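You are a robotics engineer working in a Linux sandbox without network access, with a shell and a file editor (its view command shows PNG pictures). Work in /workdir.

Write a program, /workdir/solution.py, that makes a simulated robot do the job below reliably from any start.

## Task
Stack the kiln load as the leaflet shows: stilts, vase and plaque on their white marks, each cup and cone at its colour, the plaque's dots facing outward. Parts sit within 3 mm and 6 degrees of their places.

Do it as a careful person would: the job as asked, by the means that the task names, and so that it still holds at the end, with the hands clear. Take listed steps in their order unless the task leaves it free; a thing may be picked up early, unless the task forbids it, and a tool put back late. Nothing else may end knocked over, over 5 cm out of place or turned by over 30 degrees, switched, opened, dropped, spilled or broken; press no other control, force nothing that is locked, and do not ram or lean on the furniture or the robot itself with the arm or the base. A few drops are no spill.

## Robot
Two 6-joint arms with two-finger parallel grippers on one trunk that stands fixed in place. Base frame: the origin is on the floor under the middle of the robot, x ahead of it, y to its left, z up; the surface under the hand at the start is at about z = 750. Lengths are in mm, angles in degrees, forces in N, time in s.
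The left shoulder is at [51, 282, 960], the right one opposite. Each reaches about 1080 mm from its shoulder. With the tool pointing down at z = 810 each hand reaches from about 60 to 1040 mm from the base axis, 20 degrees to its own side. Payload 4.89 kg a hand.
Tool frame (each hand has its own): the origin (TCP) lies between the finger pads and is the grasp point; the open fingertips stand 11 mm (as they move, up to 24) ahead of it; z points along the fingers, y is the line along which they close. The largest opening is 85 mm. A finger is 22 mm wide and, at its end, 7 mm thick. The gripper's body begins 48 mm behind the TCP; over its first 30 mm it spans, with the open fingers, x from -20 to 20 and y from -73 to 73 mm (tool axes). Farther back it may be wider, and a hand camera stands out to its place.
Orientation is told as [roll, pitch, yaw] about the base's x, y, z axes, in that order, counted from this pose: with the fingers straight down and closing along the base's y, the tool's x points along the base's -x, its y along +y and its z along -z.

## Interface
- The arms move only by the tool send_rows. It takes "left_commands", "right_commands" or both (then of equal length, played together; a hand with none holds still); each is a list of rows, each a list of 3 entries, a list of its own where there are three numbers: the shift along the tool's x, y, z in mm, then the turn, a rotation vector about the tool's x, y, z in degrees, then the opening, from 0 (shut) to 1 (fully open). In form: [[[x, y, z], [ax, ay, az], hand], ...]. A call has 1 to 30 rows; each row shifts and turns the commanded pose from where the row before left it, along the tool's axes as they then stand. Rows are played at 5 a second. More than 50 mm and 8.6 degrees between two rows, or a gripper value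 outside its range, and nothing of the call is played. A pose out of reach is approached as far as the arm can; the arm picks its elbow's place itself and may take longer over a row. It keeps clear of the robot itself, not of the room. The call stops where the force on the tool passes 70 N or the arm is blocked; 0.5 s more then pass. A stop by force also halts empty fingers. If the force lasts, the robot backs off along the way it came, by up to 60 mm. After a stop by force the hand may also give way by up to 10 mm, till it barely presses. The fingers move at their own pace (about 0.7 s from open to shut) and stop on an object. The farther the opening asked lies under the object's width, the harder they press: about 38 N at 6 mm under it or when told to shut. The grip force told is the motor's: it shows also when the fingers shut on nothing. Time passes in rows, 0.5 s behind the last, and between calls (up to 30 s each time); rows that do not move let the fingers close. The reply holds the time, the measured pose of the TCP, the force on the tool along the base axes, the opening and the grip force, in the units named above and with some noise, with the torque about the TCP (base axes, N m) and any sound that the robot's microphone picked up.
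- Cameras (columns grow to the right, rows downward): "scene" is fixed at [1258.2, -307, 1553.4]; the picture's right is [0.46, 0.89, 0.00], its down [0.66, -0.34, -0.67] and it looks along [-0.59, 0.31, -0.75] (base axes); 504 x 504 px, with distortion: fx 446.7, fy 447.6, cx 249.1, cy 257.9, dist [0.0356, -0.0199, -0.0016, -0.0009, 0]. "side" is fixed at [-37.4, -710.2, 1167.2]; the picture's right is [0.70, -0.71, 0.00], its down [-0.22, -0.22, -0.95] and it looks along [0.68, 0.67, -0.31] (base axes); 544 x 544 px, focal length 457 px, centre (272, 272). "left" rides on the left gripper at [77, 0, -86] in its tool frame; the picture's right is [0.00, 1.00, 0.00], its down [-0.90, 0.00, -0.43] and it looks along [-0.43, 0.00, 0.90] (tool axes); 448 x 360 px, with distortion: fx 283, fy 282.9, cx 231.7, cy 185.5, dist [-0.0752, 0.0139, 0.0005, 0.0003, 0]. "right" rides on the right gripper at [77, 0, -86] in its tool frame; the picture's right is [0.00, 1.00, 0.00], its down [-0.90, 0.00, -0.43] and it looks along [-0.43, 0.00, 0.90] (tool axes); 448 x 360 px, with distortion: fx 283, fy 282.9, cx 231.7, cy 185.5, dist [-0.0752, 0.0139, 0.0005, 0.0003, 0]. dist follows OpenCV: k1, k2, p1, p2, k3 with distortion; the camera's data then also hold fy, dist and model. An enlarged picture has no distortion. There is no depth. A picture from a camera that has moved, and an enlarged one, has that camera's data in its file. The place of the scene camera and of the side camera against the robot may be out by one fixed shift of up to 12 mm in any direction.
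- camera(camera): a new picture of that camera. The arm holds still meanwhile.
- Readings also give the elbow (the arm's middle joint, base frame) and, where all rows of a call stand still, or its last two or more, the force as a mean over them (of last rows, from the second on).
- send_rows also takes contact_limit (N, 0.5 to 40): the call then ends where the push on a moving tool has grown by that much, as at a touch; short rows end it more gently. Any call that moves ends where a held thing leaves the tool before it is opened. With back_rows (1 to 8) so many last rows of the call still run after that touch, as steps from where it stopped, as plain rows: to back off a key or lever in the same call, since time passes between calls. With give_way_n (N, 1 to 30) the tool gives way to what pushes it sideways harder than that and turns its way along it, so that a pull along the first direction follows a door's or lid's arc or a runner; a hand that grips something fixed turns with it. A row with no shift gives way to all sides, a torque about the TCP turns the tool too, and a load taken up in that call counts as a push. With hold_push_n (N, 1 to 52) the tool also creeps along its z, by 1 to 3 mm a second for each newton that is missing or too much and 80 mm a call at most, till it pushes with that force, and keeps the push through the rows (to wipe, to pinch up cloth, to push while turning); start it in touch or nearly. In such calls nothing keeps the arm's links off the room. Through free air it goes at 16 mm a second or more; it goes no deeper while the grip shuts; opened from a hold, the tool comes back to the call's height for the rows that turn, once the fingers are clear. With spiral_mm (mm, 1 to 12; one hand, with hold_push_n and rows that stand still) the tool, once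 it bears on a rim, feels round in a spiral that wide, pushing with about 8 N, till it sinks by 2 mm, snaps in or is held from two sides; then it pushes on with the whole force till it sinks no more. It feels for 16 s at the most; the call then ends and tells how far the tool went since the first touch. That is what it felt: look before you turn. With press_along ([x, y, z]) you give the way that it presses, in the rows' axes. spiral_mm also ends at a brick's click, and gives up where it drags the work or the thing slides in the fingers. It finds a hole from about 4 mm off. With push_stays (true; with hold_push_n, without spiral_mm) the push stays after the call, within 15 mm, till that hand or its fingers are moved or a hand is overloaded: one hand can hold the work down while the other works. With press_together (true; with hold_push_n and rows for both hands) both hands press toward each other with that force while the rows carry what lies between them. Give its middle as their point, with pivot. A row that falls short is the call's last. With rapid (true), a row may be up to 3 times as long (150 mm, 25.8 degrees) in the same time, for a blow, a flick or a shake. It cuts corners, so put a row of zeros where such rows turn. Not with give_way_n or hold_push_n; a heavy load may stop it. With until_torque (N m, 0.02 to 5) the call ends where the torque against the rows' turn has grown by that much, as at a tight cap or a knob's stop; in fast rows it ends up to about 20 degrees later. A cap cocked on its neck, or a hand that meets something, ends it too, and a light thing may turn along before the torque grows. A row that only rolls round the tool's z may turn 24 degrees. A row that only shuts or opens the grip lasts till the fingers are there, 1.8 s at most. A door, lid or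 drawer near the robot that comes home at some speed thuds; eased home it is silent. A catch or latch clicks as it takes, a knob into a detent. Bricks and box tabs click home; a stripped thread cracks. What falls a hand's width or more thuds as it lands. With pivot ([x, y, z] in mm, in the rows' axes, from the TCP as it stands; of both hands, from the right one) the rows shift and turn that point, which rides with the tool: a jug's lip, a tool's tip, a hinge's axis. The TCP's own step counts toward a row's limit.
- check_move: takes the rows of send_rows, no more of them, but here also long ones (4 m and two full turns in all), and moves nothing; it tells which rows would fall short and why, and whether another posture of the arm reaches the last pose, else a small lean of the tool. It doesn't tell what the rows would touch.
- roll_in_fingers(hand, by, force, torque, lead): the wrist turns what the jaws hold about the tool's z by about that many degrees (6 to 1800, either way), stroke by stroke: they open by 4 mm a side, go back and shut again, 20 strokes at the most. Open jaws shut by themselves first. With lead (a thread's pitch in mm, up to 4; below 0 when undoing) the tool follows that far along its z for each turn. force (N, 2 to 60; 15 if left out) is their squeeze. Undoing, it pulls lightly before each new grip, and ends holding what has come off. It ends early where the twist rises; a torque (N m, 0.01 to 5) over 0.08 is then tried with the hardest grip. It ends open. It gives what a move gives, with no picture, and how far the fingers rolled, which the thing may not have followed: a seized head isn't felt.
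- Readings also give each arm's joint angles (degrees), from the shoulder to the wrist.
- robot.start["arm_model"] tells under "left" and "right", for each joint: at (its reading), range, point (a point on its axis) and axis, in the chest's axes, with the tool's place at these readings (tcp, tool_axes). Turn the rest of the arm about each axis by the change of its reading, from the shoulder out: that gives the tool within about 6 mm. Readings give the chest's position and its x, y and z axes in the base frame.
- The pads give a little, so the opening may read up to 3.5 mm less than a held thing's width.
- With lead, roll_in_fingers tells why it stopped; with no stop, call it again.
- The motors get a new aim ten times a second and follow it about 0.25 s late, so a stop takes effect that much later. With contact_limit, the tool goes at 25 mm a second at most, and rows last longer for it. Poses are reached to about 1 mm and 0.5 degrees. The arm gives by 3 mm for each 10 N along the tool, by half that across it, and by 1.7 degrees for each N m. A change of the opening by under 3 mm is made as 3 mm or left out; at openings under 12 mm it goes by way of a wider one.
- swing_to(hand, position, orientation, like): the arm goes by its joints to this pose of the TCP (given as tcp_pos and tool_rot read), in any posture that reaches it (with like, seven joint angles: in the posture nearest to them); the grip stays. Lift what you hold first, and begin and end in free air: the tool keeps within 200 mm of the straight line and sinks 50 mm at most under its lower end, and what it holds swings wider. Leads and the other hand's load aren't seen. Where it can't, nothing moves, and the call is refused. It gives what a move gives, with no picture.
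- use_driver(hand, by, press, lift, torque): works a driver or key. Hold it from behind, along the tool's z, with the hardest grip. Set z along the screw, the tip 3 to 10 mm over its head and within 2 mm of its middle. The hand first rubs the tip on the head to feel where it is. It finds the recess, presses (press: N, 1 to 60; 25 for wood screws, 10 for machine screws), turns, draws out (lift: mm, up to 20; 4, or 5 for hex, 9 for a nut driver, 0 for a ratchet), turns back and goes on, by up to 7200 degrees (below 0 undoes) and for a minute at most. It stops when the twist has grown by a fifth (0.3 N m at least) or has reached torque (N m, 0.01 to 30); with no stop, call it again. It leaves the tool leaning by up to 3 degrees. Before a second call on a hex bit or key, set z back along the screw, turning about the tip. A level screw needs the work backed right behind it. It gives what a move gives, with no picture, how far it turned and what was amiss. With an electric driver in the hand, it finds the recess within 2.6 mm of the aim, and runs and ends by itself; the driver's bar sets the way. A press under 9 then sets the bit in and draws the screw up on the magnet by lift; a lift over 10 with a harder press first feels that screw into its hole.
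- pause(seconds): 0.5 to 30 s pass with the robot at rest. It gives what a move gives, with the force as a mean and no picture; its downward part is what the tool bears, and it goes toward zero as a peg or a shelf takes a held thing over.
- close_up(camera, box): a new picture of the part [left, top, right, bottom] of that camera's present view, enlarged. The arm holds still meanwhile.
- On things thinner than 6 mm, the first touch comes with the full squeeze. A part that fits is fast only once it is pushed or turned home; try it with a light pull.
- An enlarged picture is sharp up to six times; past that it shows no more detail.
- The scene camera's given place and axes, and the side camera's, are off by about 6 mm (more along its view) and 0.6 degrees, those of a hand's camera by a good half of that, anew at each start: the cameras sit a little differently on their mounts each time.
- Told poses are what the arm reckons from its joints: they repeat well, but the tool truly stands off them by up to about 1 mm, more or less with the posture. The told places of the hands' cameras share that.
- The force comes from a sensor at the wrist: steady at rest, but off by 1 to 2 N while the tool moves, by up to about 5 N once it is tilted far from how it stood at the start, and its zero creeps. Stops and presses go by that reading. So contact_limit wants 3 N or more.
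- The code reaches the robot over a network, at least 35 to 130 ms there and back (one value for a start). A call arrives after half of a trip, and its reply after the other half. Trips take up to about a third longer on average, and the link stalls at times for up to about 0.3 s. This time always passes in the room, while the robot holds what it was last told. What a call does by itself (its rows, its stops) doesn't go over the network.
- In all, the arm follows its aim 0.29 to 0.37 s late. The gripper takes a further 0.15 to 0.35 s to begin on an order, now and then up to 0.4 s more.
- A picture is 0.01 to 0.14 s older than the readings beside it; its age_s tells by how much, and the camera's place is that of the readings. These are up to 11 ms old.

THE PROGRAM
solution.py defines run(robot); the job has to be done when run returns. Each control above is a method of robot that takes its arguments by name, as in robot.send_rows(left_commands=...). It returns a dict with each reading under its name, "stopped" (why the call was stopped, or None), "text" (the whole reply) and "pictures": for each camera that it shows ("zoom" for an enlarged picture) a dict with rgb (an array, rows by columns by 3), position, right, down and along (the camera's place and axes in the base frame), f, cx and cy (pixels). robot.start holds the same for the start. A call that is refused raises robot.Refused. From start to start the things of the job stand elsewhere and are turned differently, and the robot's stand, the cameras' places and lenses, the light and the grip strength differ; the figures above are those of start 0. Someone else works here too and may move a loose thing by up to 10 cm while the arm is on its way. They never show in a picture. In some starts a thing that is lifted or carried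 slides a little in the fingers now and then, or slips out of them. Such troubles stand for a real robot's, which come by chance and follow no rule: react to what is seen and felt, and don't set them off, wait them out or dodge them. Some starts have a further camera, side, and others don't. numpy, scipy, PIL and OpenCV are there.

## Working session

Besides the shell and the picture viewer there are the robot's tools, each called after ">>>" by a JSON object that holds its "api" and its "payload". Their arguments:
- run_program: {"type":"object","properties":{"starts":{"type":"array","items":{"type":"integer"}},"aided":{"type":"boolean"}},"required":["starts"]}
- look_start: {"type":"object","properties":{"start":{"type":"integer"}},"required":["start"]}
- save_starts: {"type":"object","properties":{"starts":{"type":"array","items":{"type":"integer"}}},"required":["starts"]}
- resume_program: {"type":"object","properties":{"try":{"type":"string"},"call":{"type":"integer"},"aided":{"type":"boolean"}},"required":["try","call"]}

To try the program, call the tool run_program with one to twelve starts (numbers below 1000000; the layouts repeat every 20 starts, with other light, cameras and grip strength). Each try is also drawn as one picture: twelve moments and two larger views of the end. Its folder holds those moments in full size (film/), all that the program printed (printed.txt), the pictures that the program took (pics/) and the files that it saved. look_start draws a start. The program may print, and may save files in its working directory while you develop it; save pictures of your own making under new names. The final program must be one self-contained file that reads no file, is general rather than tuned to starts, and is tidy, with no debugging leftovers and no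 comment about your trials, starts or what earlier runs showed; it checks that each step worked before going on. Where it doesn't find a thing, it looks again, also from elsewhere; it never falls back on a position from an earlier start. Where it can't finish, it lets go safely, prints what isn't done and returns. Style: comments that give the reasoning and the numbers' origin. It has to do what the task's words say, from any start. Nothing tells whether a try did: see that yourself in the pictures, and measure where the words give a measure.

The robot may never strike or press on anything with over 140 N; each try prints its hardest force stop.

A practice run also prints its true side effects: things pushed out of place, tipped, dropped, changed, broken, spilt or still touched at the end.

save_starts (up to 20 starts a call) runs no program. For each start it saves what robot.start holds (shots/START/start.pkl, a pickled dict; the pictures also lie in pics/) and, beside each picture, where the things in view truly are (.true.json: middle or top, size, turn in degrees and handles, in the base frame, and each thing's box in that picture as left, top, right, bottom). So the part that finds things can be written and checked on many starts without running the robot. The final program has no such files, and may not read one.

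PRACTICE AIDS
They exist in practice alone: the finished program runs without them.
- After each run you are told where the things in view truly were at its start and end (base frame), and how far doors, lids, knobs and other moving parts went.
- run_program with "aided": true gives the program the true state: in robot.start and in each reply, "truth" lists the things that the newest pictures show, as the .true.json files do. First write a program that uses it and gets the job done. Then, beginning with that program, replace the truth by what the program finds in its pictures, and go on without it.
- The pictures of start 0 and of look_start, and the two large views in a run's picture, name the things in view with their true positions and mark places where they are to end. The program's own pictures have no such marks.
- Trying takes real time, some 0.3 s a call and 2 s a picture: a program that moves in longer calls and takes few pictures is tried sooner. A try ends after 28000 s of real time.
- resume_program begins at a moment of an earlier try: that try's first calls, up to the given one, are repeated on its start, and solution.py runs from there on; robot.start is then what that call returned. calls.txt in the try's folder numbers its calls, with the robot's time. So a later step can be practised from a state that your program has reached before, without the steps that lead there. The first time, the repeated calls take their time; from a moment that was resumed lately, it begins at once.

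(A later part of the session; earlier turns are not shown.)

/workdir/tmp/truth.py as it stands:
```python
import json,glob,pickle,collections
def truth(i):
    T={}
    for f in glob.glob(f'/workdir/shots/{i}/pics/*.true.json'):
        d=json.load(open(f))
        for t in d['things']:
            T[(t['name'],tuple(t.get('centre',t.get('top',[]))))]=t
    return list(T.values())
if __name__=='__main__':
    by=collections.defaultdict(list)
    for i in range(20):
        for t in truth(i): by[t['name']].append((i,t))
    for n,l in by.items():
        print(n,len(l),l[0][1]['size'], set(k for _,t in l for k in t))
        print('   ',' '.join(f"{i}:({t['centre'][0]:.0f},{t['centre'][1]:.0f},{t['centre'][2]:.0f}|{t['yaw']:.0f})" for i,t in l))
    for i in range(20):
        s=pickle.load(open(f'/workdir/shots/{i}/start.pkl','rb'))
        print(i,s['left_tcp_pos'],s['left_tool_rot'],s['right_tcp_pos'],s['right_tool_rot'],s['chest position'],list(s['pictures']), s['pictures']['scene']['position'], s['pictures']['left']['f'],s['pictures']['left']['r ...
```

```bash
cd /workdir && cat src/10_geometry.py src/20_parts.py
```

```text
import itertools

import cv2
import numpy as np
from scipy.optimize import least_squares
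from scipy.spatial import ConvexHull
from scipy.spatial.transform import Rotation

TABLE = 750.0  # height of the table top, from the robot's description


class Trouble(Exception):
    """A step did not work; the message says what was seen or felt."""


# ---------------------------------------------------------------------------------------
# Poses are 4 x 4 matrices; lengths are in mm and angles in degrees throughout.
# ---------------------------------------------------------------------------------------

def pose(rotation, position=(0, 0, 0)):
    out = np.eye(4)
    out[:3, :3], out[:3, 3] = rotation, position
    return out


def shift(x=0.0, y=0.0, z=0.0):
    return pose(np.eye(3), (x, y, z))


def turn(axis, degrees):
    return pose(Rotation.from_euler(axis, degrees, degrees=True).as_matrix())


def twist(six):
    """The pose given by a shift and a rotation vector."""
    return pose(Rotation.from_rotvec(six[3:], degrees=True).as_matrix(), six[:3])


def untwist(matrix):
    return np.r_[matrix[:3, 3], Rotation.from_matrix(matrix[:3, :3]).as_rotvec(degrees=True)]


def inverse(matrix):
    return pose(matrix[:3, :3].T, -matrix[:3, :3].T @ matrix[:3, 3])


def moved(matrix, points):
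    return np.asarray(points) @ matrix[:3, :3].T + matrix[:3, 3]


def wrap(angle, period=360.0):
    return (angle + period / 2) % period - period / 2


def heading(vector):
    return np.degrees(np.arctan2(vector[1], vector[0]))


def lean(matrix):
    """The angle between a pose's z axis and the vertical, 0 when upright."""
    return np.degrees(np.arccos(np.clip(matrix[2, 2], -1, 1)))


def level(matrix):
    """The same place and heading, standing exactly upright."""
    return shift(*matrix[:3, 3]) @ turn("z", heading(matrix[:3, 0]))


def circle(radius, z, x=0.0, y=0.0, corners=36, first=0.0):
    angles = np.radians(first + np.arange(corners) * 360 / corners)
    return np.c_[x + radius * np.cos(angles), y + radius * np.sin(angles), np.full(corners, z)]


def triangle(side, z, x=0.0, y=0.0):
    """An equilateral triangle about its centroid, with a corner along +y."""
    return circle(side / np.sqrt(3), z, x, y, corners=3, first=90)


def rectangle(length, width, z, y=0.0):
    return np.array([[a * length / 2, y + b * width / 2, z]
                     for a, b in ((1, 1), (-1, 1), (-1, -1), (1, -1))])


def box(xs, ys, zs):
    return np.array(list(itertools.product(xs, ys, zs)), float)


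def lathe(profile, x=0.0, y=0.0):
    return np.vstack([circle(radius, z, x, y) for radius, z in profile])


def dotted(loop, spacing):
    """Evenly spaced points along a closed polygon, and the direction at each."""
    steps = np.roll(loop, -1, axis=0) - loop
    lengths = np.linalg.norm(steps, axis=1)
    ends = np.cumsum(lengths)
    count = max(3, int(ends[-1] / spacing))
    along = (np.arange(count) + 0.5) * ends[-1] / count
    edge = np.searchsorted(ends, along)
    directions = steps[edge] / lengths[edge, None]
    return loop[edge] + directions * (along - ends[edge] + lengths[edge])[:, None], directions


class Shape:
    """A body as a union of convex pieces, with the lines that show on its surface."""

    def __init__(self, pieces, lines=()):
        self.pieces, self.lines = list(pieces), list(lines)
        self.planes = [np.unique(ConvexHull(p).equations.round(4), axis=0) for p in self.pieces]
        self.points = np.vstack(self.pieces)
        low, high = self.points.min(axis=0), self.points.max(axis=0)
        self.height = high[2]
        self.middle = (low + high) / 2
        self.radius = np.linalg.norm(self.points - self.middle, axis=1).max()

    def hides(self, eye, points, margin):
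        """Which points the body, grown by the margin, hides from the eye (body frame)."""
        hidden = np.zeros(len(points), bool)
        rays = points - eye
        share = np.clip(rays @ (self.middle - eye) / (rays ** 2).sum(axis=1), 0, 1)
        miss = np.linalg.norm(eye + share[:, None] * rays - self.middle, axis=1)
        near = miss < self.radius + 3 * abs(margin)
        for planes in self.planes if near.any() else ():
            outside = planes[:, :3] @ eye + planes[:, 3] - margin
            rate = rays[near] @ planes[:, :3].T
            crossing = -outside / np.where(rate == 0, 1e-9, rate)
            enters = np.where(rate < 0, crossing, 0).max(axis=1)
            leaves = np.where(rate >= 0, crossing, 1).min(axis=1)
            hidden[near] |= np.maximum(enters, 0) < np.minimum(leaves, 1)
        return hidden


# ---------------------------------------------------------------------------------------
# The kit. Sizes were measured in enlarged pictures. A part's origin is the middle of its
# foot; seen from the kiln's front, x points to the right and y to the back.
# ---------------------------------------------------------------------------------------

POSTS = ((0.0, 51.0), (-80.0, -51.0), (80.0, -51.0))  # pegs, props and the plates' holes
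RINGS = ((-43.5, 0.0), (43.5, 0.0))                   # the cups' marks on the slab
VASE_MARK = (-68.5, 31.0)                             # the shelf's two white marks
PLAQUE_MARK = (0.0, -46.5)
FINGER_HOLES = ((-27.0, 4.0), (27.0, 4.0))            # a plate is lifted by the web between
SOCKETS = ((-30.0, -2.3), (0.0, -2.3), (30.0, -2.3))  # in the plaque, corners to the back
SOCKET_FLOOR = 4.0
SPIGOT = 17.0                                         # a prop's spigot above its shoulder
SPIKES = circle(13.5, 0, corners=3)[:, :2]            # on a stilt


def plate(marks=()):
    holes = [circle(6.7, 9, *at) for at in POSTS] + [circle(15.5, 9, *at) for at in FINGER_HOLES]
    return Shape([box((-100, 100), (-70, 70), (0, 9))], [rectangle(200, 140, 9), *holes, *marks])


def prop(shoulder):
    top = shoulder + SPIGOT
    return Shape([lathe([(13.2, 0), (14, 0.8), (14, shoulder - 0.8), (13.2, shoulder)]),
                  lathe([(5.75, shoulder), (5.75, top - 2), (3.75, top)])],
                 [circle(3.75, top)])


def cone():
    foot, waist, tip = triangle(16, 0), triangle(16, 30), triangle(5, 54)
    ridges = [np.array([a[k], b[k]]) for a, b in ((foot, waist), (waist, tip)) for k in range(3)]
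    return Shape([np.vstack([foot, waist, tip])], [tip, *ridges])


SLAB = Shape([box((-100, 100), (-70, 70), (0, 18))]
             + [lathe([(5.75, 18), (5.75, 23), (4.5, 24)], *at) for at in POSTS],
             [circle(r, 18, *at) for at in RINGS for r in (27.5, 32)]
             + [circle(5.75, 23, *at) for at in POSTS])
SHELF = plate([circle(22.3, 9, *VASE_MARK), circle(27, 9, *VASE_MARK),
               rectangle(94, 34, 9, PLAQUE_MARK[1])])
COVER = plate()
RACK = Shape([box((-65, 65), (-19, 19), (0, 12))],
             [rectangle(130, 38, 12)] + [circle(10.3, 12, x) for x in (-44, 0, 44)])
STILT = Shape([lathe([(24, 0), (24, 10.5), (21.5, 13)])]
              + [lathe([(3, 13), (1, 18)], *at) for at in SPIKES],
              [circle(21.5, 13)])
CUP = Shape([lathe([(19, 0), (24, 6), (25, 24), (24, 44), (23, 46)])], [circle(20.5, 46)])
VASE = Shape([lathe([(15, 0), (19.7, 5), (20.3, 20), (19.5, 28), (12.5, 42)]),
              lathe([(12.5, 42), (13.7, 50), (13, 52)])])
PLAQUE = Shape([box((-45, 45), (-15, 15), (0, 16))],
               [rectangle(90, 30, 16)] + [triangle(22.8, 16, *at) for at in SOCKETS])
TALL_PROP, SHORT_PROP, CONE = prop(84), prop(69), cone()

# The ways a shape can lie once it has fallen, as its pose on a level surface.
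FALLEN = {
    TALL_PROP: [shift(z=14) @ turn("x", 90)],
    SHORT_PROP: [shift(z=14) @ turn("x", 90)],
    CUP: [shift(z=25) @ turn("x", 90)],
    VASE: [shift(z=20) @ turn("x", 90)],
    CONE: [shift(z=16 / np.sqrt(12)) @ turn("x", 90)],
    PLAQUE: [shift(z=15) @ turn("x", 90), shift(z=15) @ turn("x", -90)],
    STILT: [],
}
ROUND = (TALL_PROP, SHORT_PROP, CUP, VASE)


def tip_reach(opening):
    """How far the fingertips stand ahead of the TCP: they swing on links of 57 mm."""
    return 24.2 - 57 + np.sqrt(57 ** 2 - (opening / 2 - 6) ** 2)


def fingers(opening):
    """Both fingers in the tool frame, as the other hand's camera shows them from two sides."""
    pad, tip = opening / 2, tip_reach(opening)
    pieces = []
    for side in (1, -1):
        for sections in (((11, pad, pad + 7, tip), (11, pad, pad + 13, tip - 12),
                          (11, pad, pad + 13, tip - 40)),
                         ((14, pad, pad + 32, tip - 41), (14, 30, 61 + pad / 5, -90)),
                         ((20, pad, pad + 14, tip - 38), (20, 5, 20, -80))):
            pieces.append(np.vstack([box((-half, half), (side * inner, side * outer), [z])
                                     for half, inner, outer, z in sections]))
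    return Shape(pieces)


HAND_BODY = Shape([box((-20, 20), (-38, 38), (-47, -95)),       # palm
                   lathe([(39, -95), (39, -240)]),              # body and force sensor
                   box((38, 98), (-22, 22), (-81, -114)),       # camera
                   box((-55, -28), (-19, 19), (-81, -120))])    # connector
```

```bash
cd /workdir && cat src/30_views.py src/40_search.py tmp/dev.py tmp/t2.py
```

```text
# ---------------------------------------------------------------------------------------
# Pictures, and measuring a body in them by its edges
# ---------------------------------------------------------------------------------------

class View:
    """An undistorted picture from a hand's camera, with the hand that shows in it."""

    def __init__(self, picture, camera, tool, opening):
        self.rgb = picture["rgb"].astype(np.float32)
        self.size = np.array(self.rgb.shape[1::-1])
        self.f, self.centre = picture["f"], np.array([picture["cx"], picture["cy"]])
        self.told, self.camera, self.tool = camera_pose(picture), camera, tool
        self.hand = fingers(opening)
        red, green, blue = cv2.split(cv2.GaussianBlur(self.rgb, (0, 0), 0.8))
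        # Colour differences count double: shadows change the brightness but not the hue.
        self.channels = cv2.merge([(red + green + blue) / 3, 2 * (red - green), 2 * (green - blue)])

    @property
    def pose(self):
        return self.told @ self.camera.mount

    def project(self, points, camera=None):
        local = moved(inverse(self.pose if camera is None else camera), points)
        return self.centre + self.f * local[..., :2] / np.maximum(local[..., 2:], 1)

    def scale(self, point):
        """Pixels to the millimetre at a point."""
        return self.f / max(moved(inverse(self.pose), point)[2], 1)

    def shows(self, points, bodies=()):
        """Which points lie in the picture, clear of the hand and of these (shape, pose)."""
        pixels = self.project(points)
        seen = ((pixels > 3) & (pixels < self.size - 4)).all(axis=1)
        for shape, at, margin in [(self.hand, self.tool, 1.5), *((s, a, -0.3) for s, a in bodies)]:
            back = inverse(at)
            seen[seen] = ~shape.hides(moved(back, self.pose[:3, 3]), moved(back, points[seen]),
                                      margin)
        return seen

    def outline(self, shape, at):
        """Each piece's silhouette, as a loop of points in the body's frame."""
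        return [piece[cv2.convexHull(self.project(moved(at, piece)).astype(np.float32),
                                     returnPoints=False)[:, 0]] for piece in shape.pieces]


def camera_pose(picture):
    axes = np.column_stack([picture["right"], picture["down"], picture["along"]])
    return pose(Rotation.from_matrix(axes).as_matrix(), picture["position"])


def sample(image, pixels):
    pixels = np.float32(pixels)
    return cv2.remap(image, pixels[..., 0], pixels[..., 1], cv2.INTER_LINEAR,
                     borderMode=cv2.BORDER_REPLICATE)


class Edges:
    """What a view shows across the lines where a body at some pose would have its edges."""

    def __init__(self, view, shape, at, others, reach):
        self.view = view
        self.scale = view.scale(moved(at, shape.middle))
        loops = view.outline(shape, at) + shape.lines
        points, directions = (np.vstack(a) for a in
                              zip(*(dotted(loop, max(1.0, 6 / self.scale)) for loop in loops)))
        seen = view.shows(moved(at, points), [(shape, at), *others])
        self.points = points[seen]
        self.pixels = view.project(moved(at, self.points))
        along = view.project(moved(at, self.points + 0.1 * directions[seen])) - self.pixels
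        along /= np.linalg.norm(along, axis=1, keepdims=True) + 1e-9
        self.normals = along[:, ::-1] * (1, -1)
        self.half = int(reach * self.scale) + 4
        self.strength = np.zeros((len(self.points), 2 * self.half + 1), np.float32)
        if len(self.points):
            across = np.arange(-self.half - 1, self.half + 2)[:, None] * self.normals[:, None]
            # Averaging along the edge takes out the camera's grain.
            profile = np.mean([sample(view.channels, (self.pixels + k * along)[:, None] + across)
                               for k in (-3, -1.5, 0, 1.5, 3)], axis=0)
            self.strength = np.linalg.norm(profile[:, 2:] - profile[:, :-2], axis=2) / 2
        # An edge stands out from the slope around it, which a shadow's soft rim doesn't.
        # Grain leaves about 1 grey level a pixel, so from 2.5 on it counts as half sure.
        floor = cv2.morphologyEx(self.strength, cv2.MORPH_OPEN, np.ones((1, 11), np.uint8)) \
            if len(self.points) else 0
        sharp = (self.strength - floor) ** 2
        self.sureness = sharp / (sharp + 2.5 ** 2)

    def offsets(self, at, camera=None):
        """How far, in pixels across each line, the edges move when the body stands at `at`."""
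        pixels = self.view.project(moved(at, self.points), camera)
        return ((pixels - self.pixels) * self.normals).sum(axis=1)

    def nearest(self, spread):
        """The best edge near each line: its offset in pixels, and how sure it is."""
        left, mid, right = self.strength[:, :-2], self.strength[:, 1:-1], self.strength[:, 2:]
        steps = np.arange(1 - self.half, self.half)
        weight = (self.sureness[:, 1:-1] * ((mid >= left) & (mid > right))
                  * np.exp(-0.5 * (steps / spread) ** 2))
        best = np.arange(len(mid)), (weight * mid ** 0.3).argmax(axis=1)
        bend = np.minimum(left[best] - 2 * mid[best] + right[best], -1e-6)
        return steps[best[1]] + np.clip((left[best] - right[best]) / (2 * bend), -1, 1), weight[best]


def fit(views, shape, guess, play, others=(), frame=None):
    """Measure a body: its pose, and the share of its edges that the views confirm.

    `play` tells how far the guess may be out along and about the axes of `frame` (the
    body's own if left out). All poses in that range are tried before the best is polished.
    """
    frame = guess @ shift(*shape.middle) if frame is None else frame
    play = np.array(play, float)
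    free = np.flatnonzero(play)

    def placed(values):
        six = np.zeros(6)
        six[free] = values
        return frame @ twist(six) @ inverse(frame) @ guess

    swing = shape.radius + np.linalg.norm(moved(guess, shape.middle) - frame[:3, 3])
    reach = np.linalg.norm(play[:3]) + swing * np.radians(np.linalg.norm(play[3:]))
    edges = [Edges(view, shape, guess, others, reach) for view in views]
    edges = [e for e in edges if len(e.points) > 10]
    if not edges:
        return guess, 0.0
    rates = [np.array([e.offsets(placed(0.1 * unit)) * 10 for unit in np.eye(len(free))])
             for e in edges]
    # The grid is as fine as 2 pixels where 6000 trials allow it.
    counts = play[free] * np.sqrt((np.hstack(rates) ** 2).mean(axis=1))
    coarse = 1.0
    while np.prod(2 * (counts / coarse / 2).round() + 1) > 6000:
        coarse *= 1.15
    grid = np.array(list(itertools.product(*(
        np.arange(-n, n + 1) * p / max(n, 1)
        for p, n in zip(play[free], (counts / coarse / 2).round())))))
    votes = 0
    for e, rate in zip(edges, rates):
        soft = cv2.GaussianBlur(e.sureness, (0, 1), 0.8 * coarse)
        index = np.clip((grid @ rate).round().astype(int) + e.half, 0, 2 * e.half)
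        votes = votes + soft[np.arange(len(soft)), index].sum(axis=1)
    values = grid[np.argmax(votes)]

    for spread in (3.0 * coarse, 2.5, 1.5):
        edges = [Edges(e.view, shape, placed(values), others, 2.5 * spread / e.scale) for e in edges]
        found = [e.nearest(spread) for e in edges]

        def misfit(trial):
            return np.concatenate([(e.offsets(placed(trial)) - offset) * np.sqrt(weight)
                                   for e, (offset, weight) in zip(edges, found)]
                                  + [0.5 * trial / play[free]])

        values = least_squares(misfit, values, loss="cauchy", f_scale=spread / 3, max_nfev=15).x
    confirmed = np.concatenate([weight * (abs(e.offsets(placed(values)) - offset) < 1.5)
                                for e, (offset, weight) in zip(edges, found)])
    return placed(values), confirmed.mean() if len(confirmed) else 0.0


def calibrate(camera, views, slab, others):
    """Find how a camera really sits on its hand from views of the slab; return the slab.

    The told mount is out by about 4 mm and 0.4 degrees. Views from several sides and
    heights agree on one place for the slab only with the true mount.
    """
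    poses = [fit([view], SLAB, slab, (9, 9, 4, 0, 0, 3), others)[0] for view in views]
    spread = np.r_[[4.0] * 3, [0.4] * 3, 20, 20, 2, 10]
    values = np.r_[untwist(camera.mount), np.zeros(4)]

    def placed(trial):
        return slab @ shift(*trial[6:9]) @ turn("z", trial[9])

    for window in (3.0, 2.0, 1.5):
        edges = [Edges(view, SLAB, at, others, 3) for view, at in zip(views, poses)]
        found = [e.nearest(window) for e in edges]

        def misfit(trial):
            # Edges count in tenths: those of one view share that view's error of pose.
            return np.concatenate(
                [(e.offsets(placed(trial), e.view.told @ twist(trial[:6])) - offset)
                 * np.sqrt(weight) for e, (offset, weight) in zip(edges, found)]
                + [2 * trial / spread])

        values = least_squares(misfit, values, loss="soft_l1", x_scale=spread).x
        camera.mount = twist(values[:6])
        poses = [fit([view], SLAB, placed(values), (1, 1, 1, 0, 0, 0.5), others)[0]
                 for view in views]
    scatter = max(np.linalg.norm((at - placed(values))[:2, 3]) for at in poses)
    return placed(values), scatter


# ---------------------------------------------------------------------------------------
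# Finding things anywhere on the table
# ---------------------------------------------------------------------------------------

CELL = 2.0                                    # of the maps; a wide view resolves 1.6 mm
MAP_X = np.arange(200.0, 1120.0, CELL)        # all of the table that the hands can reach
MAP_Y = np.arange(-700.0, 760.0, CELL)


def log_chroma(rgb):
    red, green, blue = cv2.split(np.log(cv2.GaussianBlur(rgb, (0, 0), 0.8) + 4))
    return red - green, green - blue


def commonest_chroma(views):
    """The wood's colour as one camera renders it: the commonest colour in wide views."""
    a, b = (np.concatenate(c).ravel() for c in zip(*(log_chroma(view.rgb) for view in views)))
    counts, a_bins, b_bins = np.histogram2d(a, b, 100, ((-0.3, 0.7), (-0.2, 0.8)),
                                            weights=np.concatenate([v.rgb for v in views])[..., 1].ravel())
    i, j = np.unravel_index(cv2.GaussianBlur(counts, (0, 0), 2).argmax(), counts.shape)
    near = (abs(a - a_bins[i]) < 0.05) & (abs(b - b_bins[j]) < 0.08)
    return np.median(a[near]), np.median(b[near])


def colour_maps(view):
    """How much each pixel looks like each of the kit's colours, from 0 to 1.

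    Colours are taken against the wood's, which cancels the light and the camera's cast.
    `warm` runs from blue through grey and wood to yellow, `rosy` from green to red. The
    parts read (warm, rosy): terracotta (0.27, 0.3), pink (-0.06, 0.25), green (0, -0.26),
    yellow (0.5, -0.23), blue (-0.48, -0.08), cream and grey (-0.1 to -0.28, 0).
    """
    a, b = (c - wood for c, wood in zip(log_chroma(view.rgb), view.camera.wood))
    warm, rosy = 0.47 * a + 0.88 * b, 0.88 * a - 0.47 * b

    def ramp(value, none, full):
        return np.clip((value - none) / (full - none), 0, 1).astype(np.float32)

    neutral = ramp(abs(rosy), 0.1, 0.05)
    return {"terracotta": ramp(rosy, 0.1, 0.2) * ramp(warm - 0.4 * rosy, -0.06, 0.02),
            "pink": ramp(rosy, 0.05, 0.14) * ramp(warm - 0.4 * rosy, 0.02, -0.06),
            "green": ramp(rosy, -0.07, -0.16) * ramp(warm + rosy, 0.1, 0) * ramp(warm, -0.3, -0.2),
            "yellow": ramp(rosy, -0.05, -0.13) * ramp(warm + rosy, -0.02, 0.08),
            "blue": ramp(warm + rosy, -0.33, -0.45) * ramp(warm - rosy, -0.15, -0.25),
            "pale": ramp(warm, -0.03, -0.11) * ramp(warm, -0.42, -0.34) * neutral,
            "wood": ramp(warm, -0.13, -0.09) * neutral}


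def hand_mask(view):
    """1 where the picture shows the room, 0 where it shows the fingers."""
    mask = np.ones(view.size[::-1], np.float32)
    for loop in view.outline(view.hand, view.tool):
        cv2.fillConvexPoly(mask, np.int32(view.project(moved(view.tool, loop))), 0)
    return cv2.erode(mask, np.ones((9, 9), np.uint8))


def from_above(view, image, z):
    """An image of a view, laid out on the map as if all that it shows lay at height z."""
    corners = np.float32([[0, 0], [1, 0], [1, 1], [0, 1]]) * 50
    foot = view.pose[:2, 3] + 100 * view.pose[:2, 2]
    cells = (foot + corners - (MAP_X[0], MAP_Y[0])) / CELL
    pixels = view.project(np.c_[foot + corners, np.full(4, z)])
    to_pixels = cv2.getPerspectiveTransform(np.float32(cells), np.float32(pixels))
    return cv2.warpPerspective(image, to_pixels, (len(MAP_X), len(MAP_Y)),
                               flags=cv2.INTER_LINEAR | cv2.WARP_INVERSE_MAP)


def find_flat(views, shape, z, taken=()):
    """The pose at which a flat thing's lines, with its foot at z, best match the views.

    Edges are kept as directions with the angle doubled, so that light and dark don't matter.
    """
    field, cover = 0, 0
    for view in views:
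        flat = from_above(view, view.channels, z + shape.lines[0][0, 2])
        seen = cv2.erode(from_above(view, hand_mask(view), z + shape.lines[0][0, 2]),
                         np.ones((5, 5), np.uint8))
        gx, gy = (cv2.Sobel(flat, -1, *order) / 8 for order in ((1, 0), (0, 1)))
        doubled = np.dstack([(gx * gx - gy * gy).sum(axis=2), (2 * gx * gy).sum(axis=2)])
        field = field + doubled * (seen / ((gx * gx + gy * gy).sum(axis=2) + 4.0 ** 2))[..., None]
        cover = cover + seen
    field = cv2.GaussianBlur(field / np.maximum(cover, 1)[..., None], (0, 0), 1.2)
    points, directions = (np.vstack(a) for a in zip(*(dotted(l, CELL) for l in shape.lines)))
    half = int(shape.radius / CELL) + 2
    field = cv2.copyMakeBorder(field, *[half] * 4, cv2.BORDER_CONSTANT)
    free = np.ones(cover.shape, np.float32)
    for at in taken:
        cv2.circle(free, np.int32((at[:2, 3] - (MAP_X[0], MAP_Y[0])) / CELL), int(70 / CELL), 0, -1)
    best = (0.0, None)
    for yaw in range(0, 360, 4):
        cells = (moved(turn("z", yaw), points)[:, :2] / CELL).round().astype(int) + half
        angle = 2 * np.radians(heading(directions.T) + yaw + 90)
        stencil = np.zeros((2 * half + 1, 2 * half + 1, 2), np.float32)
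        stencil[cells[:, 1], cells[:, 0]] = np.c_[np.cos(angle), np.sin(angle)] / len(points)
        _, score, _, (i, j) = cv2.minMaxLoc(cv2.matchTemplate(field, stencil, cv2.TM_CCORR) * free)
        if score > best[0]:
            best = score, shift(MAP_X[i], MAP_Y[j], z) @ turn("z", yaw)
    return best[::-1]


def room_limits(views, slab):
    """Where the bare wood ends: at the leaflets ahead (x) and at the wall on the left (y)."""
    seen = sum(from_above(view, hand_mask(view), TABLE) for view in views)
    wood = sum(from_above(view, colour_maps(view)["wood"] * hand_mask(view), TABLE)
               for view in views) / np.maximum(seen, 0.5)
    x, y = slab[:2, 3]
    ahead = wood[abs(MAP_Y - y) < 350].mean(axis=0)
    left = wood[:, abs(MAP_X - x + 100) < 200].mean(axis=1)
    return (np.r_[MAP_X[(MAP_X > x) & (ahead < 0.35)], MAP_X[-1]][0],
            np.r_[MAP_Y[(MAP_Y > y) & (left < 0.35)], MAP_Y[-1]][0])


def likeness(views, paints, shape, at, offsets):
    """For each offset of a pose: the colour just inside the silhouette less that outside."""
    total, count = 0, 0
    middle = moved(at, shape.middle)
    for view, (paint, clear) in zip(views, paints):
        shifts = view.project(middle + offsets) - view.project(middle)
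        pixels = view.project(moved(at, shape.points))
        if (pixels.max(axis=0) < 0).any() or (pixels.min(axis=0) > view.size).any():
            continue
        scale = view.scale(middle)
        rim, along = dotted(cv2.convexHull(np.float32(pixels))[:, 0], 4 * scale)
        outward = along[:, ::-1] * (1, -1) * scale
        inside, outside = (shifts[:, None] + rim + mm * outward for mm in (-2.5, 3.5))
        valid = sample(clear, outside) * sample(clear, inside)
        total = total + (valid * (sample(paint, inside) - sample(paint, outside))).mean(axis=1)
        count = count + valid.mean(axis=1)
    # A thing that shows only in part earns only that part of its score.
    return np.zeros(len(offsets)) + total / np.maximum(count, 0.9)


def find_coloured(views, colour, shapes, ground, allowed):
    """Where things of one colour may be: a list of (score, shape, pose), the best first.

    `ground` gives the height of the surface at a place, `allowed` says where to look.
    """
    paints = []
    for view in views:
        clear = hand_mask(view)
        clear[[0, -1]] = clear[:, [0, -1]] = 0
        paints.append((colour_maps(view)[colour], clear))
    seeds = []
    for z in TABLE + np.array([8, 35, 125]):  # lying, standing, or up on the shelf
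        seen = sum(from_above(v, clear, z) for v, (_, clear) in zip(views, paints))
        share = sum(from_above(v, paint * clear, z) for v, (paint, clear) in zip(views, paints))
        share = cv2.GaussianBlur(share / np.maximum(seen, 0.5), (0, 0), 2)
        peaks = (share > 0.2) & (share >= cv2.dilate(share, np.ones((9, 9), np.uint8)))
        for j, i in sorted(zip(*np.nonzero(peaks)), key=lambda cell: -share[cell]):
            seed = np.array([MAP_X[i], MAP_Y[j]])
            if (allowed(seed) and 0 < z - ground(seed) < 60
                    and all(np.linalg.norm(seed - other) > 12 for other in seeds)):
                seeds.append(seed)
    steps = np.arange(-26, 27, 2.0)
    offsets = np.array(list(itertools.product(steps, steps, [0])))
    found = []
    for seed, shape in itertools.product(seeds, shapes):
        for rest in [np.eye(4), *FALLEN[shape]]:
            upright = lean(rest) < 1
            span = {PLAQUE: 180, CONE: 120}.get(shape, 1) if upright else 360
            trials = []
            for yaw in range(0, span, 12):
                at = turn("z", yaw) @ rest
                at = shift(*(seed - moved(at, shape.middle)[:2]), ground(seed)) @ at
                scores = likeness(views, paints, shape, at, offsets)
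                trials.append((scores.max(), shape, shift(*offsets[scores.argmax()]) @ at))
            found.append(max(trials, key=lambda trial: trial[0]))
    return sorted(found, key=lambda trial: -trial[0])

import sys,glob,re,time,pickle; sys.path.insert(0,'/workdir/tmp')
from io0 import load, pack, plane
from truth import truth
for _f in sorted(glob.glob('/workdir/src/[0-9]*.py')): exec(compile(open(_f).read(),_f,'exec'))
np.set_printoptions(precision=2,suppress=True,linewidth=160)
class Cam:
    def __init__(s): s.mount=np.eye(4); s.wood=(0.14,0.3)
_s=pickle.load(open('/workdir/shots/0/start.pkl','rb'))
NOM=np.array([[0,-0.9031,-0.4294,77],[1,0,0,0],[0,-0.4294,0.9031,-86],[0,0,0,1.]])
def mkview(f,cam,opening=85):
    p=load(f)
    if 'dist' in p:
        K=np.array([[p['f'],0,p['cx']],[0,p['fy'],p['cy']],[0,0,1]]); K2=K.copy(); K2[1,1]=p['f']
        p['rgb']=cv2.undistort(p['rgb'],K,p['dist'],None,K2)
    return View(p,cam,camera_pose(p)@inverse(NOM),opening)
def survey(s,run='006'):
    cams={'left':Cam(),'right':Cam()}; V=[]
    for f in sorted(glob.glob(f'/workdir/runs/{run}_start{s}/pics/*t.png')):
        if '/000_' in f: continue
        V.append(mkview(f,cams['left' if 'left' in f else 'right']))
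    for c in cams.values(): c.wood=commonest_chroma([v for v in V if v.camera is c])
    return V
def draw(view,bodies,scale=1,hand=False,others=()):
    im=cv2.resize(np.uint8(view.rgb[:,:,::-1]),None,fx=scale,fy=scale,interpolation=cv2.INTER_CUBIC)
    for shape,at in bodies:
        e=Edges(view,shape,at,others,1)
        if not len(e.points): continue
        off,w=e.nearest(1.5)
        for p,o,ww in zip(e.pixels,off,w):
            cv2.circle(im,np.int32(((p+0.5)*scale-0.5)*16),14,(0,255,0) if ww>0.4 and abs(o)<1.5 else (0,0,255),-1,cv2.LINE_AA,4)
    if hand:
        for l in view.outline(view.hand,view.tool):
            cv2.polylines(im,[np.int32(view.project(moved(view.tool,l))*scale)],True,(255,255,0),1)
    return im
def show(at): return f"({at[0,3]:.2f},{at[1,3]:.2f},{at[2,3]:.2f}|{heading(at[:3,0]):.1f} lean {lean(at):.1f})"
from dev import *
NAME={TALL_PROP:'tall',SHORT_PROP:'short',CUP:'cup',VASE:'vase',CONE:'cone',PLAQUE:'plaque',STILT:'stilt'}
for s in map(int,sys.argv[1:]):
    V=survey(s); t=time.time()
    slab,_=find_flat(V,SLAB,750); lim=room_limits(V,slab)
    print('start',s,show(slab),np.array(lim)-slab[:2,3])
    T=truth(s)
    for col,shapes in (('terracotta',[SHORT_PROP,PLAQUE]),('pale',[TALL_PROP,STILT]),('pink',[CUP,CONE]),('blue',[CUP]),('green',[VASE,CONE]),('yellow',[CONE])):
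        t=time.time()
        F=find_coloured(V,col,shapes,lambda p:750.,lambda p:p[0]<lim[0]-10 and slab[1,3]-560<p[1]<lim[1]-15 and p[0]>slab[0,3]-420)
        acc=[];txt=''
        for sc,sh,at in F:
            m=moved(at,sh.middle)
            if sc<0.3 or any(np.linalg.norm(m[:2]-a[:2])<30 for a in acc): continue
            acc.append(m)
            rival=max([f[0] for f in F if np.linalg.norm(moved(f[2],f[1].middle)[:2]-m[:2])<30 and (f[1] is not sh or abs(lean(f[2])-lean(at))>5)]+[0])
            d=min([np.linalg.norm(np.array(x['centre'][:2])-m[:2]) for x in T if NAME[sh] in x['name']])
            txt+=f" {NAME[sh]}{'_L' if lean(at)>5 else ''}:{sc:.2f}/{rival:.2f}"+(f"[{d:.0f}]" if d<15 else f"?({m[0]-slab[0,3]:.0f},{m[1]-slab[1,3]:.0f})")
        print(f'  {col} {time.time()-t:.0f}s',txt)
```

```bash
cd /workdir && cat tmp/io0.py tmp/lib0.py tmp/truth.py tmp/mont.py solution.py; cat tmp/o1; ls runs/004_start0 runs/004_start0/pics runs/006_start1 runs/006_start1/pics
```

```text
import json, cv2, numpy as np, glob
def load(f):
    d=json.load(open(f[:-4]+'.json'))
    for k in ('position','right','down','along','dist'):
        if k in d: d[k]=np.array(d[k],float)
    d['rgb']=cv2.imread(f)[:,:,::-1].copy()
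    return d
def proj(pic,P):
    d=np.array(P,float)-pic['position']
    z=d@pic['along']; x=d@pic['right']/z; y=d@pic['down']/z
    if 'dist' in pic:
        k1,k2,p1,p2,k3=pic['dist']; r2=x*x+y*y; s=1+k1*r2+k2*r2*r2
        x,y=x*s+2*p1*x*y+p2*(r2+2*x*x),y*s+p1*(r2+2*y*y)+2*p2*x*y
    return np.stack([pic['cx']+pic['f']*x,pic['cy']+pic.get('fy',pic['f'])*y],-1)
def plane(pic,o,u,v,hu,hv,s,grid=10):
    a=np.arange(-hu*s,hu*s+1)/s; b=np.arange(-hv*s,hv*s+1)/s
    A,B=np.meshgrid(a,b)
    P=np.array(o,float)+A[...,None]*np.array(u,float)+B[...,None]*np.array(v,float)
    q=proj(pic,P).astype(np.float32)
    im=cv2.remap(pic['rgb'][:,:,::-1].copy(),q[...,0],q[...,1],cv2.INTER_CUBIC)
    if grid:
        ov=im.copy()
        for g in range(-200,201,grid):
            if abs(g)<=hu: cv2.line(ov,(int((g+hu)*s),0),(int((g+hu)*s),9999),(255,0,0) if g else (0,0,255),1); cv2.putText(im,str(g),(int((g+hu)*s)+1,10),0,0.35,(0,0,0),1)
            if abs(g)<=hv: cv2.line(ov,(0,int((g+hv)*s)),(9999,int((g+hv)*s)),(255,0,0) if g else (0,0,255),1); cv2.putText(im,str(g),(1,int((g+hv)*s)-1),0,0.35,(0,0,0),1)
        im=cv2.addWeighted(im,0.75,ov,0.25,0)
    return im
def pack(ims,out,W=1800):
    rows=[];cur=[];w=0
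    for i in ims:
        if w+i.shape[1]>W and cur: rows.append(cur);cur=[];w=0
        cur.append(i);w+=i.shape[1]
    rows.append(cur)
    W=max(sum(i.shape[1] for i in r) for r in rows)
    M=np.zeros((sum(max(i.shape[0] for i in r) for r in rows),W,3),np.uint8);y=0
    for r in rows:
        x=0
        for i in r: M[y:y+i.shape[0],x:x+i.shape[1]]=i;x+=i.shape[1]
        y+=max(i.shape[0] for i in r)
    cv2.imwrite(out,M)
import numpy as np, cv2, pickle
from scipy.spatial.transform import Rotation as Rot
R0=np.diag([-1.,1,-1])
def rpy(r,p,y): return Rot.from_euler('xyz',[r,p,y],degrees=True).as_matrix()@R0
class Arm:
    def __init__(s,robot,side):
        s.r=robot;s.side=side;s.take(robot.start);s.op=1.0
    def take(s,rep):
        s.rep=rep;s.p=np.array(rep[s.side+'_tcp_pos'],float);s.R=rpy(*rep[s.side+'_tool_rot'])
    def rows(s,p,R,op,step=45,turn=8):
        rv=Rot.from_matrix(s.R.T@R).as_rotvec(degrees=True); d=np.array(p,float)-s.p
        n=int(max(1,np.ceil(np.linalg.norm(d)/step),np.ceil(np.linalg.norm(rv)/turn)))
        out=[];Rc=s.R.copy()
        for i in range(n):
            out.append([list(Rc.T@d/n),list(rv/n),op]);Rc=Rc@Rot.from_rotvec(rv/n,degrees=True).as_matrix()
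        return out
    def go(s,p,R=None,op=None,step=45,**kw):
        if R is None:R=s.R
        if op is not None:s.op=op
        rows=s.rows(p,R,s.op,step)
        for i in range(0,len(rows),30):
            rep=s.r.send_rows(**{s.side+'_commands':rows[i:i+30]},**kw)
            s.take(rep)
            if rep['stopped']:break
        print(s.side,'go',np.round(p,1),'->',s.p,rep[s.side+'_tool_rot'],rep['stopped'],rep[s.side+'_ft_force'],rep[s.side+'_opening'],rep['clock'],list(rep.get('pictures',{})))
        return rep
CAMP=np.array([77,0,-86.]); CAMA=np.array([-0.43,0,0.903])
def proj(pic,P):
    d=np.array(P,float)-pic['position']
    z=d@pic['along']; x=d@pic['right']/z; y=d@pic['down']/z
    if 'dist' in pic:
        k1,k2,p1,p2,k3=pic['dist']; r2=x*x+y*y; s=1+k1*r2+k2*r2*r2
        x,y=x*s+2*p1*x*y+p2*(r2+2*x*x),y*s+p1*(r2+2*y*y)+2*p2*x*y
    return np.array([pic['cx']+pic['f']*x,pic['cy']+pic.get('fy',pic['f'])*y]),z
def aim(a,P,dist,tilt,yaw,up=0):
    "camera looks at P from dist with its axis tilt degrees from straight down"
    R=rpy(0,25.5-tilt,yaw)
    al=R@CAMA
    c=np.array(P,float)-al*dist
    return a.go(c-R@CAMP,R)
def zoom(robot,side,P,half):
    pic=robot.camera(camera=side)['pictures'][side]
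    u,z=proj(pic,P); h=half*pic['f']/z
    box=[max(0,u[0]-h*1.25),max(0,u[1]-h),min(448,u[0]+h*1.25),min(360,u[1]+h)]
    r=robot.close_up(camera=side,box=[int(b) for b in box]); print('zoom',P,r['text'])
    return r['pictures']['zoom']
import json,glob,pickle,collections
def truth(i):
    T={}
    for f in glob.glob(f'/workdir/shots/{i}/pics/*.true.json'):
        d=json.load(open(f))
        for t in d['things']:
            T[(t['name'],tuple(t.get('centre',t.get('top',[]))))]=t
    return list(T.values())
if __name__=='__main__':
    by=collections.defaultdict(list)
    for i in range(20):
        for t in truth(i): by[t['name']].append((i,t))
    for n,l in by.items():
        print(n,len(l),l[0][1]['size'], set(k for _,t in l for k in t))
        print('   ',' '.join(f"{i}:({t['centre'][0]:.0f},{t['centre'][1]:.0f},{t['centre'][2]:.0f}|{t['yaw']:.0f})" for i,t in l))
    for i in range(20):
        s=pickle.load(open(f'/workdir/shots/{i}/start.pkl','rb'))
        print(i,s['left_tcp_pos'],s['left_tool_rot'],s['right_tcp_pos'],s['right_tool_rot'],s['chest position'],list(s['pictures']), s['pictures']['scene']['position'], s['pictures']['left']['f'],s['pictures']['left']['rgb'].shape)
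import cv2, numpy as np, sys, glob, os
def mont(files,out,cols=4,rot=True,scale=1):
    ims=[]
    for f in files:
        i=cv2.imread(f) if isinstance(f,str) else f
        if rot: i=np.ascontiguousarray(i[::-1,::-1])
        i=cv2.resize(i,(int(448*scale),int(358*scale)),interpolation=cv2.INTER_AREA if scale<1 else cv2.INTER_LINEAR)
        if isinstance(f,str): cv2.putText(i,os.path.basename(f)[:12],(3,14),0,0.5,(255,0,255),1)
        ims.append(i)
    while len(ims)%cols: ims.append(np.zeros_like(ims[0]))
    cv2.imwrite(out,np.vstack([np.hstack(ims[r:r+cols]) for r in range(0,len(ims),cols)]))
import numpy as np, cv2, pickle
from scipy.spatial.transform import Rotation as Rot
R0=np.diag([-1.,1,-1])
def rpy(r,p,y): return Rot.from_euler('xyz',[r,p,y],degrees=True).as_matrix()@R0
class Arm:
    def __init__(s,robot,side):
        s.r=robot;s.side=side;s.take(robot.start);s.op=1.0
    def take(s,rep):
        s.rep=rep;s.p=np.array(rep[s.side+'_tcp_pos'],float);s.R=rpy(*rep[s.side+'_tool_rot'])
    def rows(s,p,R,op,step=45,turn=8):
        rv=Rot.from_matrix(s.R.T@R).as_rotvec(degrees=True); d=np.array(p,float)-s.p
        n=int(max(1,np.ceil(np.linalg.norm(d)/step),np.ceil(np.linalg.norm(rv)/turn)))
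        out=[];Rc=s.R.copy()
        for i in range(n):
            out.append([list(Rc.T@d/n),list(rv/n),op]);Rc=Rc@Rot.from_rotvec(rv/n,degrees=True).as_matrix()
        return out
    def go(s,p,R=None,op=None,step=45,**kw):
        if R is None:R=s.R
        if op is not None:s.op=op
        rows=s.rows(p,R,s.op,step)
        for i in range(0,len(rows),30):
            rep=s.r.send_rows(**{s.side+'_commands':rows[i:i+30]},**kw)
            s.take(rep)
            if rep['stopped']:break
        print(s.side,'go',np.round(p,1),'->',s.p,rep[s.side+'_tool_rot'],rep['stopped'],rep[s.side+'_ft_force'],rep[s.side+'_opening'],rep['clock'],list(rep.get('pictures',{})))
        return rep
CAMP=np.array([77,0,-86.]); CAMA=np.array([-0.43,0,0.903])
def proj(pic,P):
    d=np.array(P,float)-pic['position']
    z=d@pic['along']; x=d@pic['right']/z; y=d@pic['down']/z
    if 'dist' in pic:
        k1,k2,p1,p2,k3=pic['dist']; r2=x*x+y*y; s=1+k1*r2+k2*r2*r2
        x,y=x*s+2*p1*x*y+p2*(r2+2*x*x),y*s+p1*(r2+2*y*y)+2*p2*x*y
    return np.array([pic['cx']+pic['f']*x,pic['cy']+pic.get('fy',pic['f'])*y]),z
def aim(a,P,dist,tilt,yaw,up=0):
    "camera looks at P from dist with its axis tilt degrees from straight down"
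    R=rpy(0,25.5-tilt,yaw)
    al=R@CAMA
    c=np.array(P,float)-al*dist
    return a.go(c-R@CAMP,R)
def zoom(robot,side,P,half):
    pic=robot.camera(camera=side)['pictures'][side]
    u,z=proj(pic,P); h=half*pic['f']/z
    box=[max(0,u[0]-h*1.25),max(0,u[1]-h),min(448,u[0]+h*1.25),min(360,u[1]+h)]
    r=robot.close_up(camera=side,box=[int(b) for b in box]); print('zoom',P,r['text'])
    return r['pictures']['zoom']
def run(robot):
    a=Arm(robot,'right'); b=Arm(robot,'left')
    R=rpy(0,10,0)
    def both(pa,pb):
        ra=a.rows(pa,R,1,48); rb=b.rows(pb,R,1,48); n=max(len(ra),len(rb))
        Z=[[0,0,0],[0,0,0],1]
        rep=robot.send_rows(right_commands=ra+[Z]*(n-len(ra)+1),left_commands=rb+[Z]*(n-len(rb)+1)); a.take(rep); b.take(rep)
        print(a.p,b.p,rep['stopped'])
        robot.camera(camera='right'); robot.camera(camera='left')
    both([740,-380,1110],[740,130,1110])
    both([450,-380,1110],[450,130,1110])
    both([450,-120,1110],[450,400,1110])
    both([740,-120,1110],[740,400,1110])
start 1 (646.00,96.00,750.00|-88.0 lean 0.0) [226. 600.]
  terracotta 7s  short:0.95/0.37[6] short:0.81/0.34[7] plaque:0.77/0.55[6] short:0.72/0.36[5]
  pale 48s  tall:0.99/0.42[6] tall:0.88/0.32[5] stilt:0.82/0.29[6] stilt:0.80/0.21[6] tall:0.74/0.23[5] stilt:0.52/0.23?(0,44) tall:0.50/0.24?(-218,360) stilt:0.44/0.22?(2,-42) tall_L:0.41/0.29?(84,226) tall_L:0.41/0.25?(202,-412) tall_L:0.39/0.37?(240,-452) tall_L:0.39/0.42?(-340,362) stilt:0.38/0.29?(92,460) tall_L:0.35/0.18?(108,-154) tall_L:0.32/0.00?(216,-100) tall_L:0.32/0.25?(214,-142) tall:0.31/0.37?(204,-450) stilt:0.31/0.25?(164,300) tall_L:0.30/0.16?(154,-186) tall:0.30/0.28?(72,436)
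  pink 5s  cup_L:0.84/0.78[5] cone:0.60/0.20[8] cone:0.45/0.00?(-218,394) cone:0.36/0.25?(26,38)
  blue 3s  cup:0.75/0.56[6]
  green 4s  vase:0.96/0.49[6] cone:0.82/0.26?(-38,-308) vase_L:0.46/0.31?(160,300) cone:0.31/0.26?(138,324)
  yellow 0s  cone:0.86/0.37[3]
start 2 (696.00,-2.00,750.00|-92.0 lean 0.0) [228. 604.]
  terracotta 8s  short:0.89/0.30[4] short:0.88/0.28[4] short:0.87/0.00[5] plaque:0.63/0.56[5] short_L:0.40/0.31?(180,-430) short:0.35/0.00?(-48,-140)
  pale 91s  stilt:0.65/0.27[3] stilt:0.58/0.27[5] stilt:0.56/0.24?(0,-44) stilt:0.56/0.22?(0,44) tall:0.51/0.18[3] tall:0.50/0.16[4] tall:0.50/0.20[3] tall_L:0.39/0.24?(216,-50) tall_L:0.38/0.20?(102,290) tall_L:0.38/0.25?(216,-92) tall:0.32/0.20?(-60,414) tall:0.32/0.23?(-238,300)
  pink 7s  cone:0.79/0.25[6] cup:0.68/0.60[3] cup_L:0.33/0.32?(-6,38)
  blue 4s  cup:0.76/0.59[4] cup_L:0.32/0.21?(-10,-44)
  green 5s  vase:0.96/0.56[5] cone:0.88/0.31?(-10,-218) cone_L:0.40/0.32?(202,336) cone:0.38/0.32?(164,322) cone:0.37/0.32?(178,360)
  yellow 0s  cone:0.75/0.28[8]
start 9 (750.00,0.00,750.00|-88.0 lean 0.0) [232. 598.]
  terracotta 11s  short:0.76/0.37[0] plaque:0.75/0.54[0] short:0.70/0.28[1] short:0.69/0.00[1] short_L:0.40/0.27?(66,-450)
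  pale 69s  stilt:0.89/0.21[3] tall:0.88/0.33[3] tall:0.79/0.21[3] stilt:0.78/0.27[4] tall:0.61/0.19[1] tall_L:0.47/0.19?(228,396) stilt:0.46/0.22?(164,336) tall_L:0.44/0.35?(228,80) stilt:0.41/0.23?(0,40) tall_L:0.40/0.20?(228,110) tall:0.38/0.38?(232,430) stilt:0.38/0.23?(-2,-50) tall_L:0.38/0.25?(86,272) tall_L:0.37/0.19?(228,354) tall_L:0.37/0.20?(228,158) stilt:0.37/0.21?(244,52) stilt:0.36/0.31?(176,-310) tall_L:0.34/0.12?(14,442) tall_L:0.34/0.19?(230,268) tall_L:0.34/0.19?(228,308) tall_L:0.33/0.33?(42,406)
  pink 7s  cup:0.76/0.60[3] cone:0.72/0.22[5] cup_L:0.30/0.27?(-4,42)
  blue 3s  cup:0.84/0.61[3] cup_L:0.33/0.27?(-6,-42)
  green 3s  vase:0.82/0.56[2] cone:0.70/0.21?(-64,-246) cone:0.65/0.52?(150,358) cone:0.61/0.52?(140,322)
  yellow 0s  cone:0.70/0.35[4]
runs/004_start0:
calls.txt
film
film.png
pics
printed.txt
solution.py

runs/004_start0/pics:
000_left.json
000_left.png
000_right.json
000_right.png
000_scene.json
000_scene.png
000_side.json
000_side.png
002_zoom.json
002_zoom.png
003_zoom.json
003_zoom.png
004_zoom.json
004_zoom.png
008_right.json
008_right.png
009_zoom.json
009_zoom.png
012_right.json
012_right.png
013_zoom.json
013_zoom.png
017_right.json
017_right.png
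018_zoom.json
018_zoom.png
021_right.json
021_right.png
022_zoom.json
022_zoom.png
026_right.json
026_right.png
027_zoom.json
027_zoom.png
030_right.json
030_right.png
031_zoom.json
031_zoom.png
035_right.json
035_right.png
036_zoom.json
036_zoom.png
039_right.json
039_right.png
040_zoom.json
040_zoom.png
044_right.json
044_right.png
045_zoom.json
045_zoom.png
048_right.json
048_right.png
049_zoom.json
049_zoom.png
053_right.json
053_right.png
054_zoom.json
054_zoom.png
057_right.json
057_right.png
058_zoom.json
058_zoom.png
062_right.json
062_right.png
063_zoom.json
063_zoom.png
067_right.json
067_right.png
068_zoom.json
068_zoom.png
071_right.json
071_right.png
072_zoom.json
072_zoom.png
075_right.json
075_right.png
076_zoom.json
076_zoom.png
081_left.json
081_left.png
082_zoom.json
082_zoom.png
085_left.json
085_left.png
086_zoom.json
086_zoom.png
090_left.json
090_left.png
091_zoom.json
091_zoom.png
094_left.json
094_left.png
095_zoom.json
095_zoom.png
099_left.json
099_left.png
100_zoom.json
100_zoom.png
104_left.json
104_left.png
105_zoom.json
105_zoom.png
108_left.json
108_left.png
109_zoom.json
109_zoom.png
113_left.json
113_left.png
114_zoom.json
114_zoom.png
118_left.json
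118_left.png
119_zoom.json
119_zoom.png
122_left.json
122_left.png
123_zoom.json
123_zoom.png

runs/006_start1:
calls.txt
film
film.png
pics
printed.txt
solution.py

runs/006_start1/pics:
000_left.json
000_left.png
000_right.json
000_right.png
000_scene.json
000_scene.png
000_side.json
000_side.png
002_right.json
002_right.png
003_left.json
003_left.png
005_right.json
005_right.png
006_left.json
006_left.png
009_right.json
009_right.png
010_left.json
010_left.png
012_right.json
012_right.png
013_left.json
013_left.png
```

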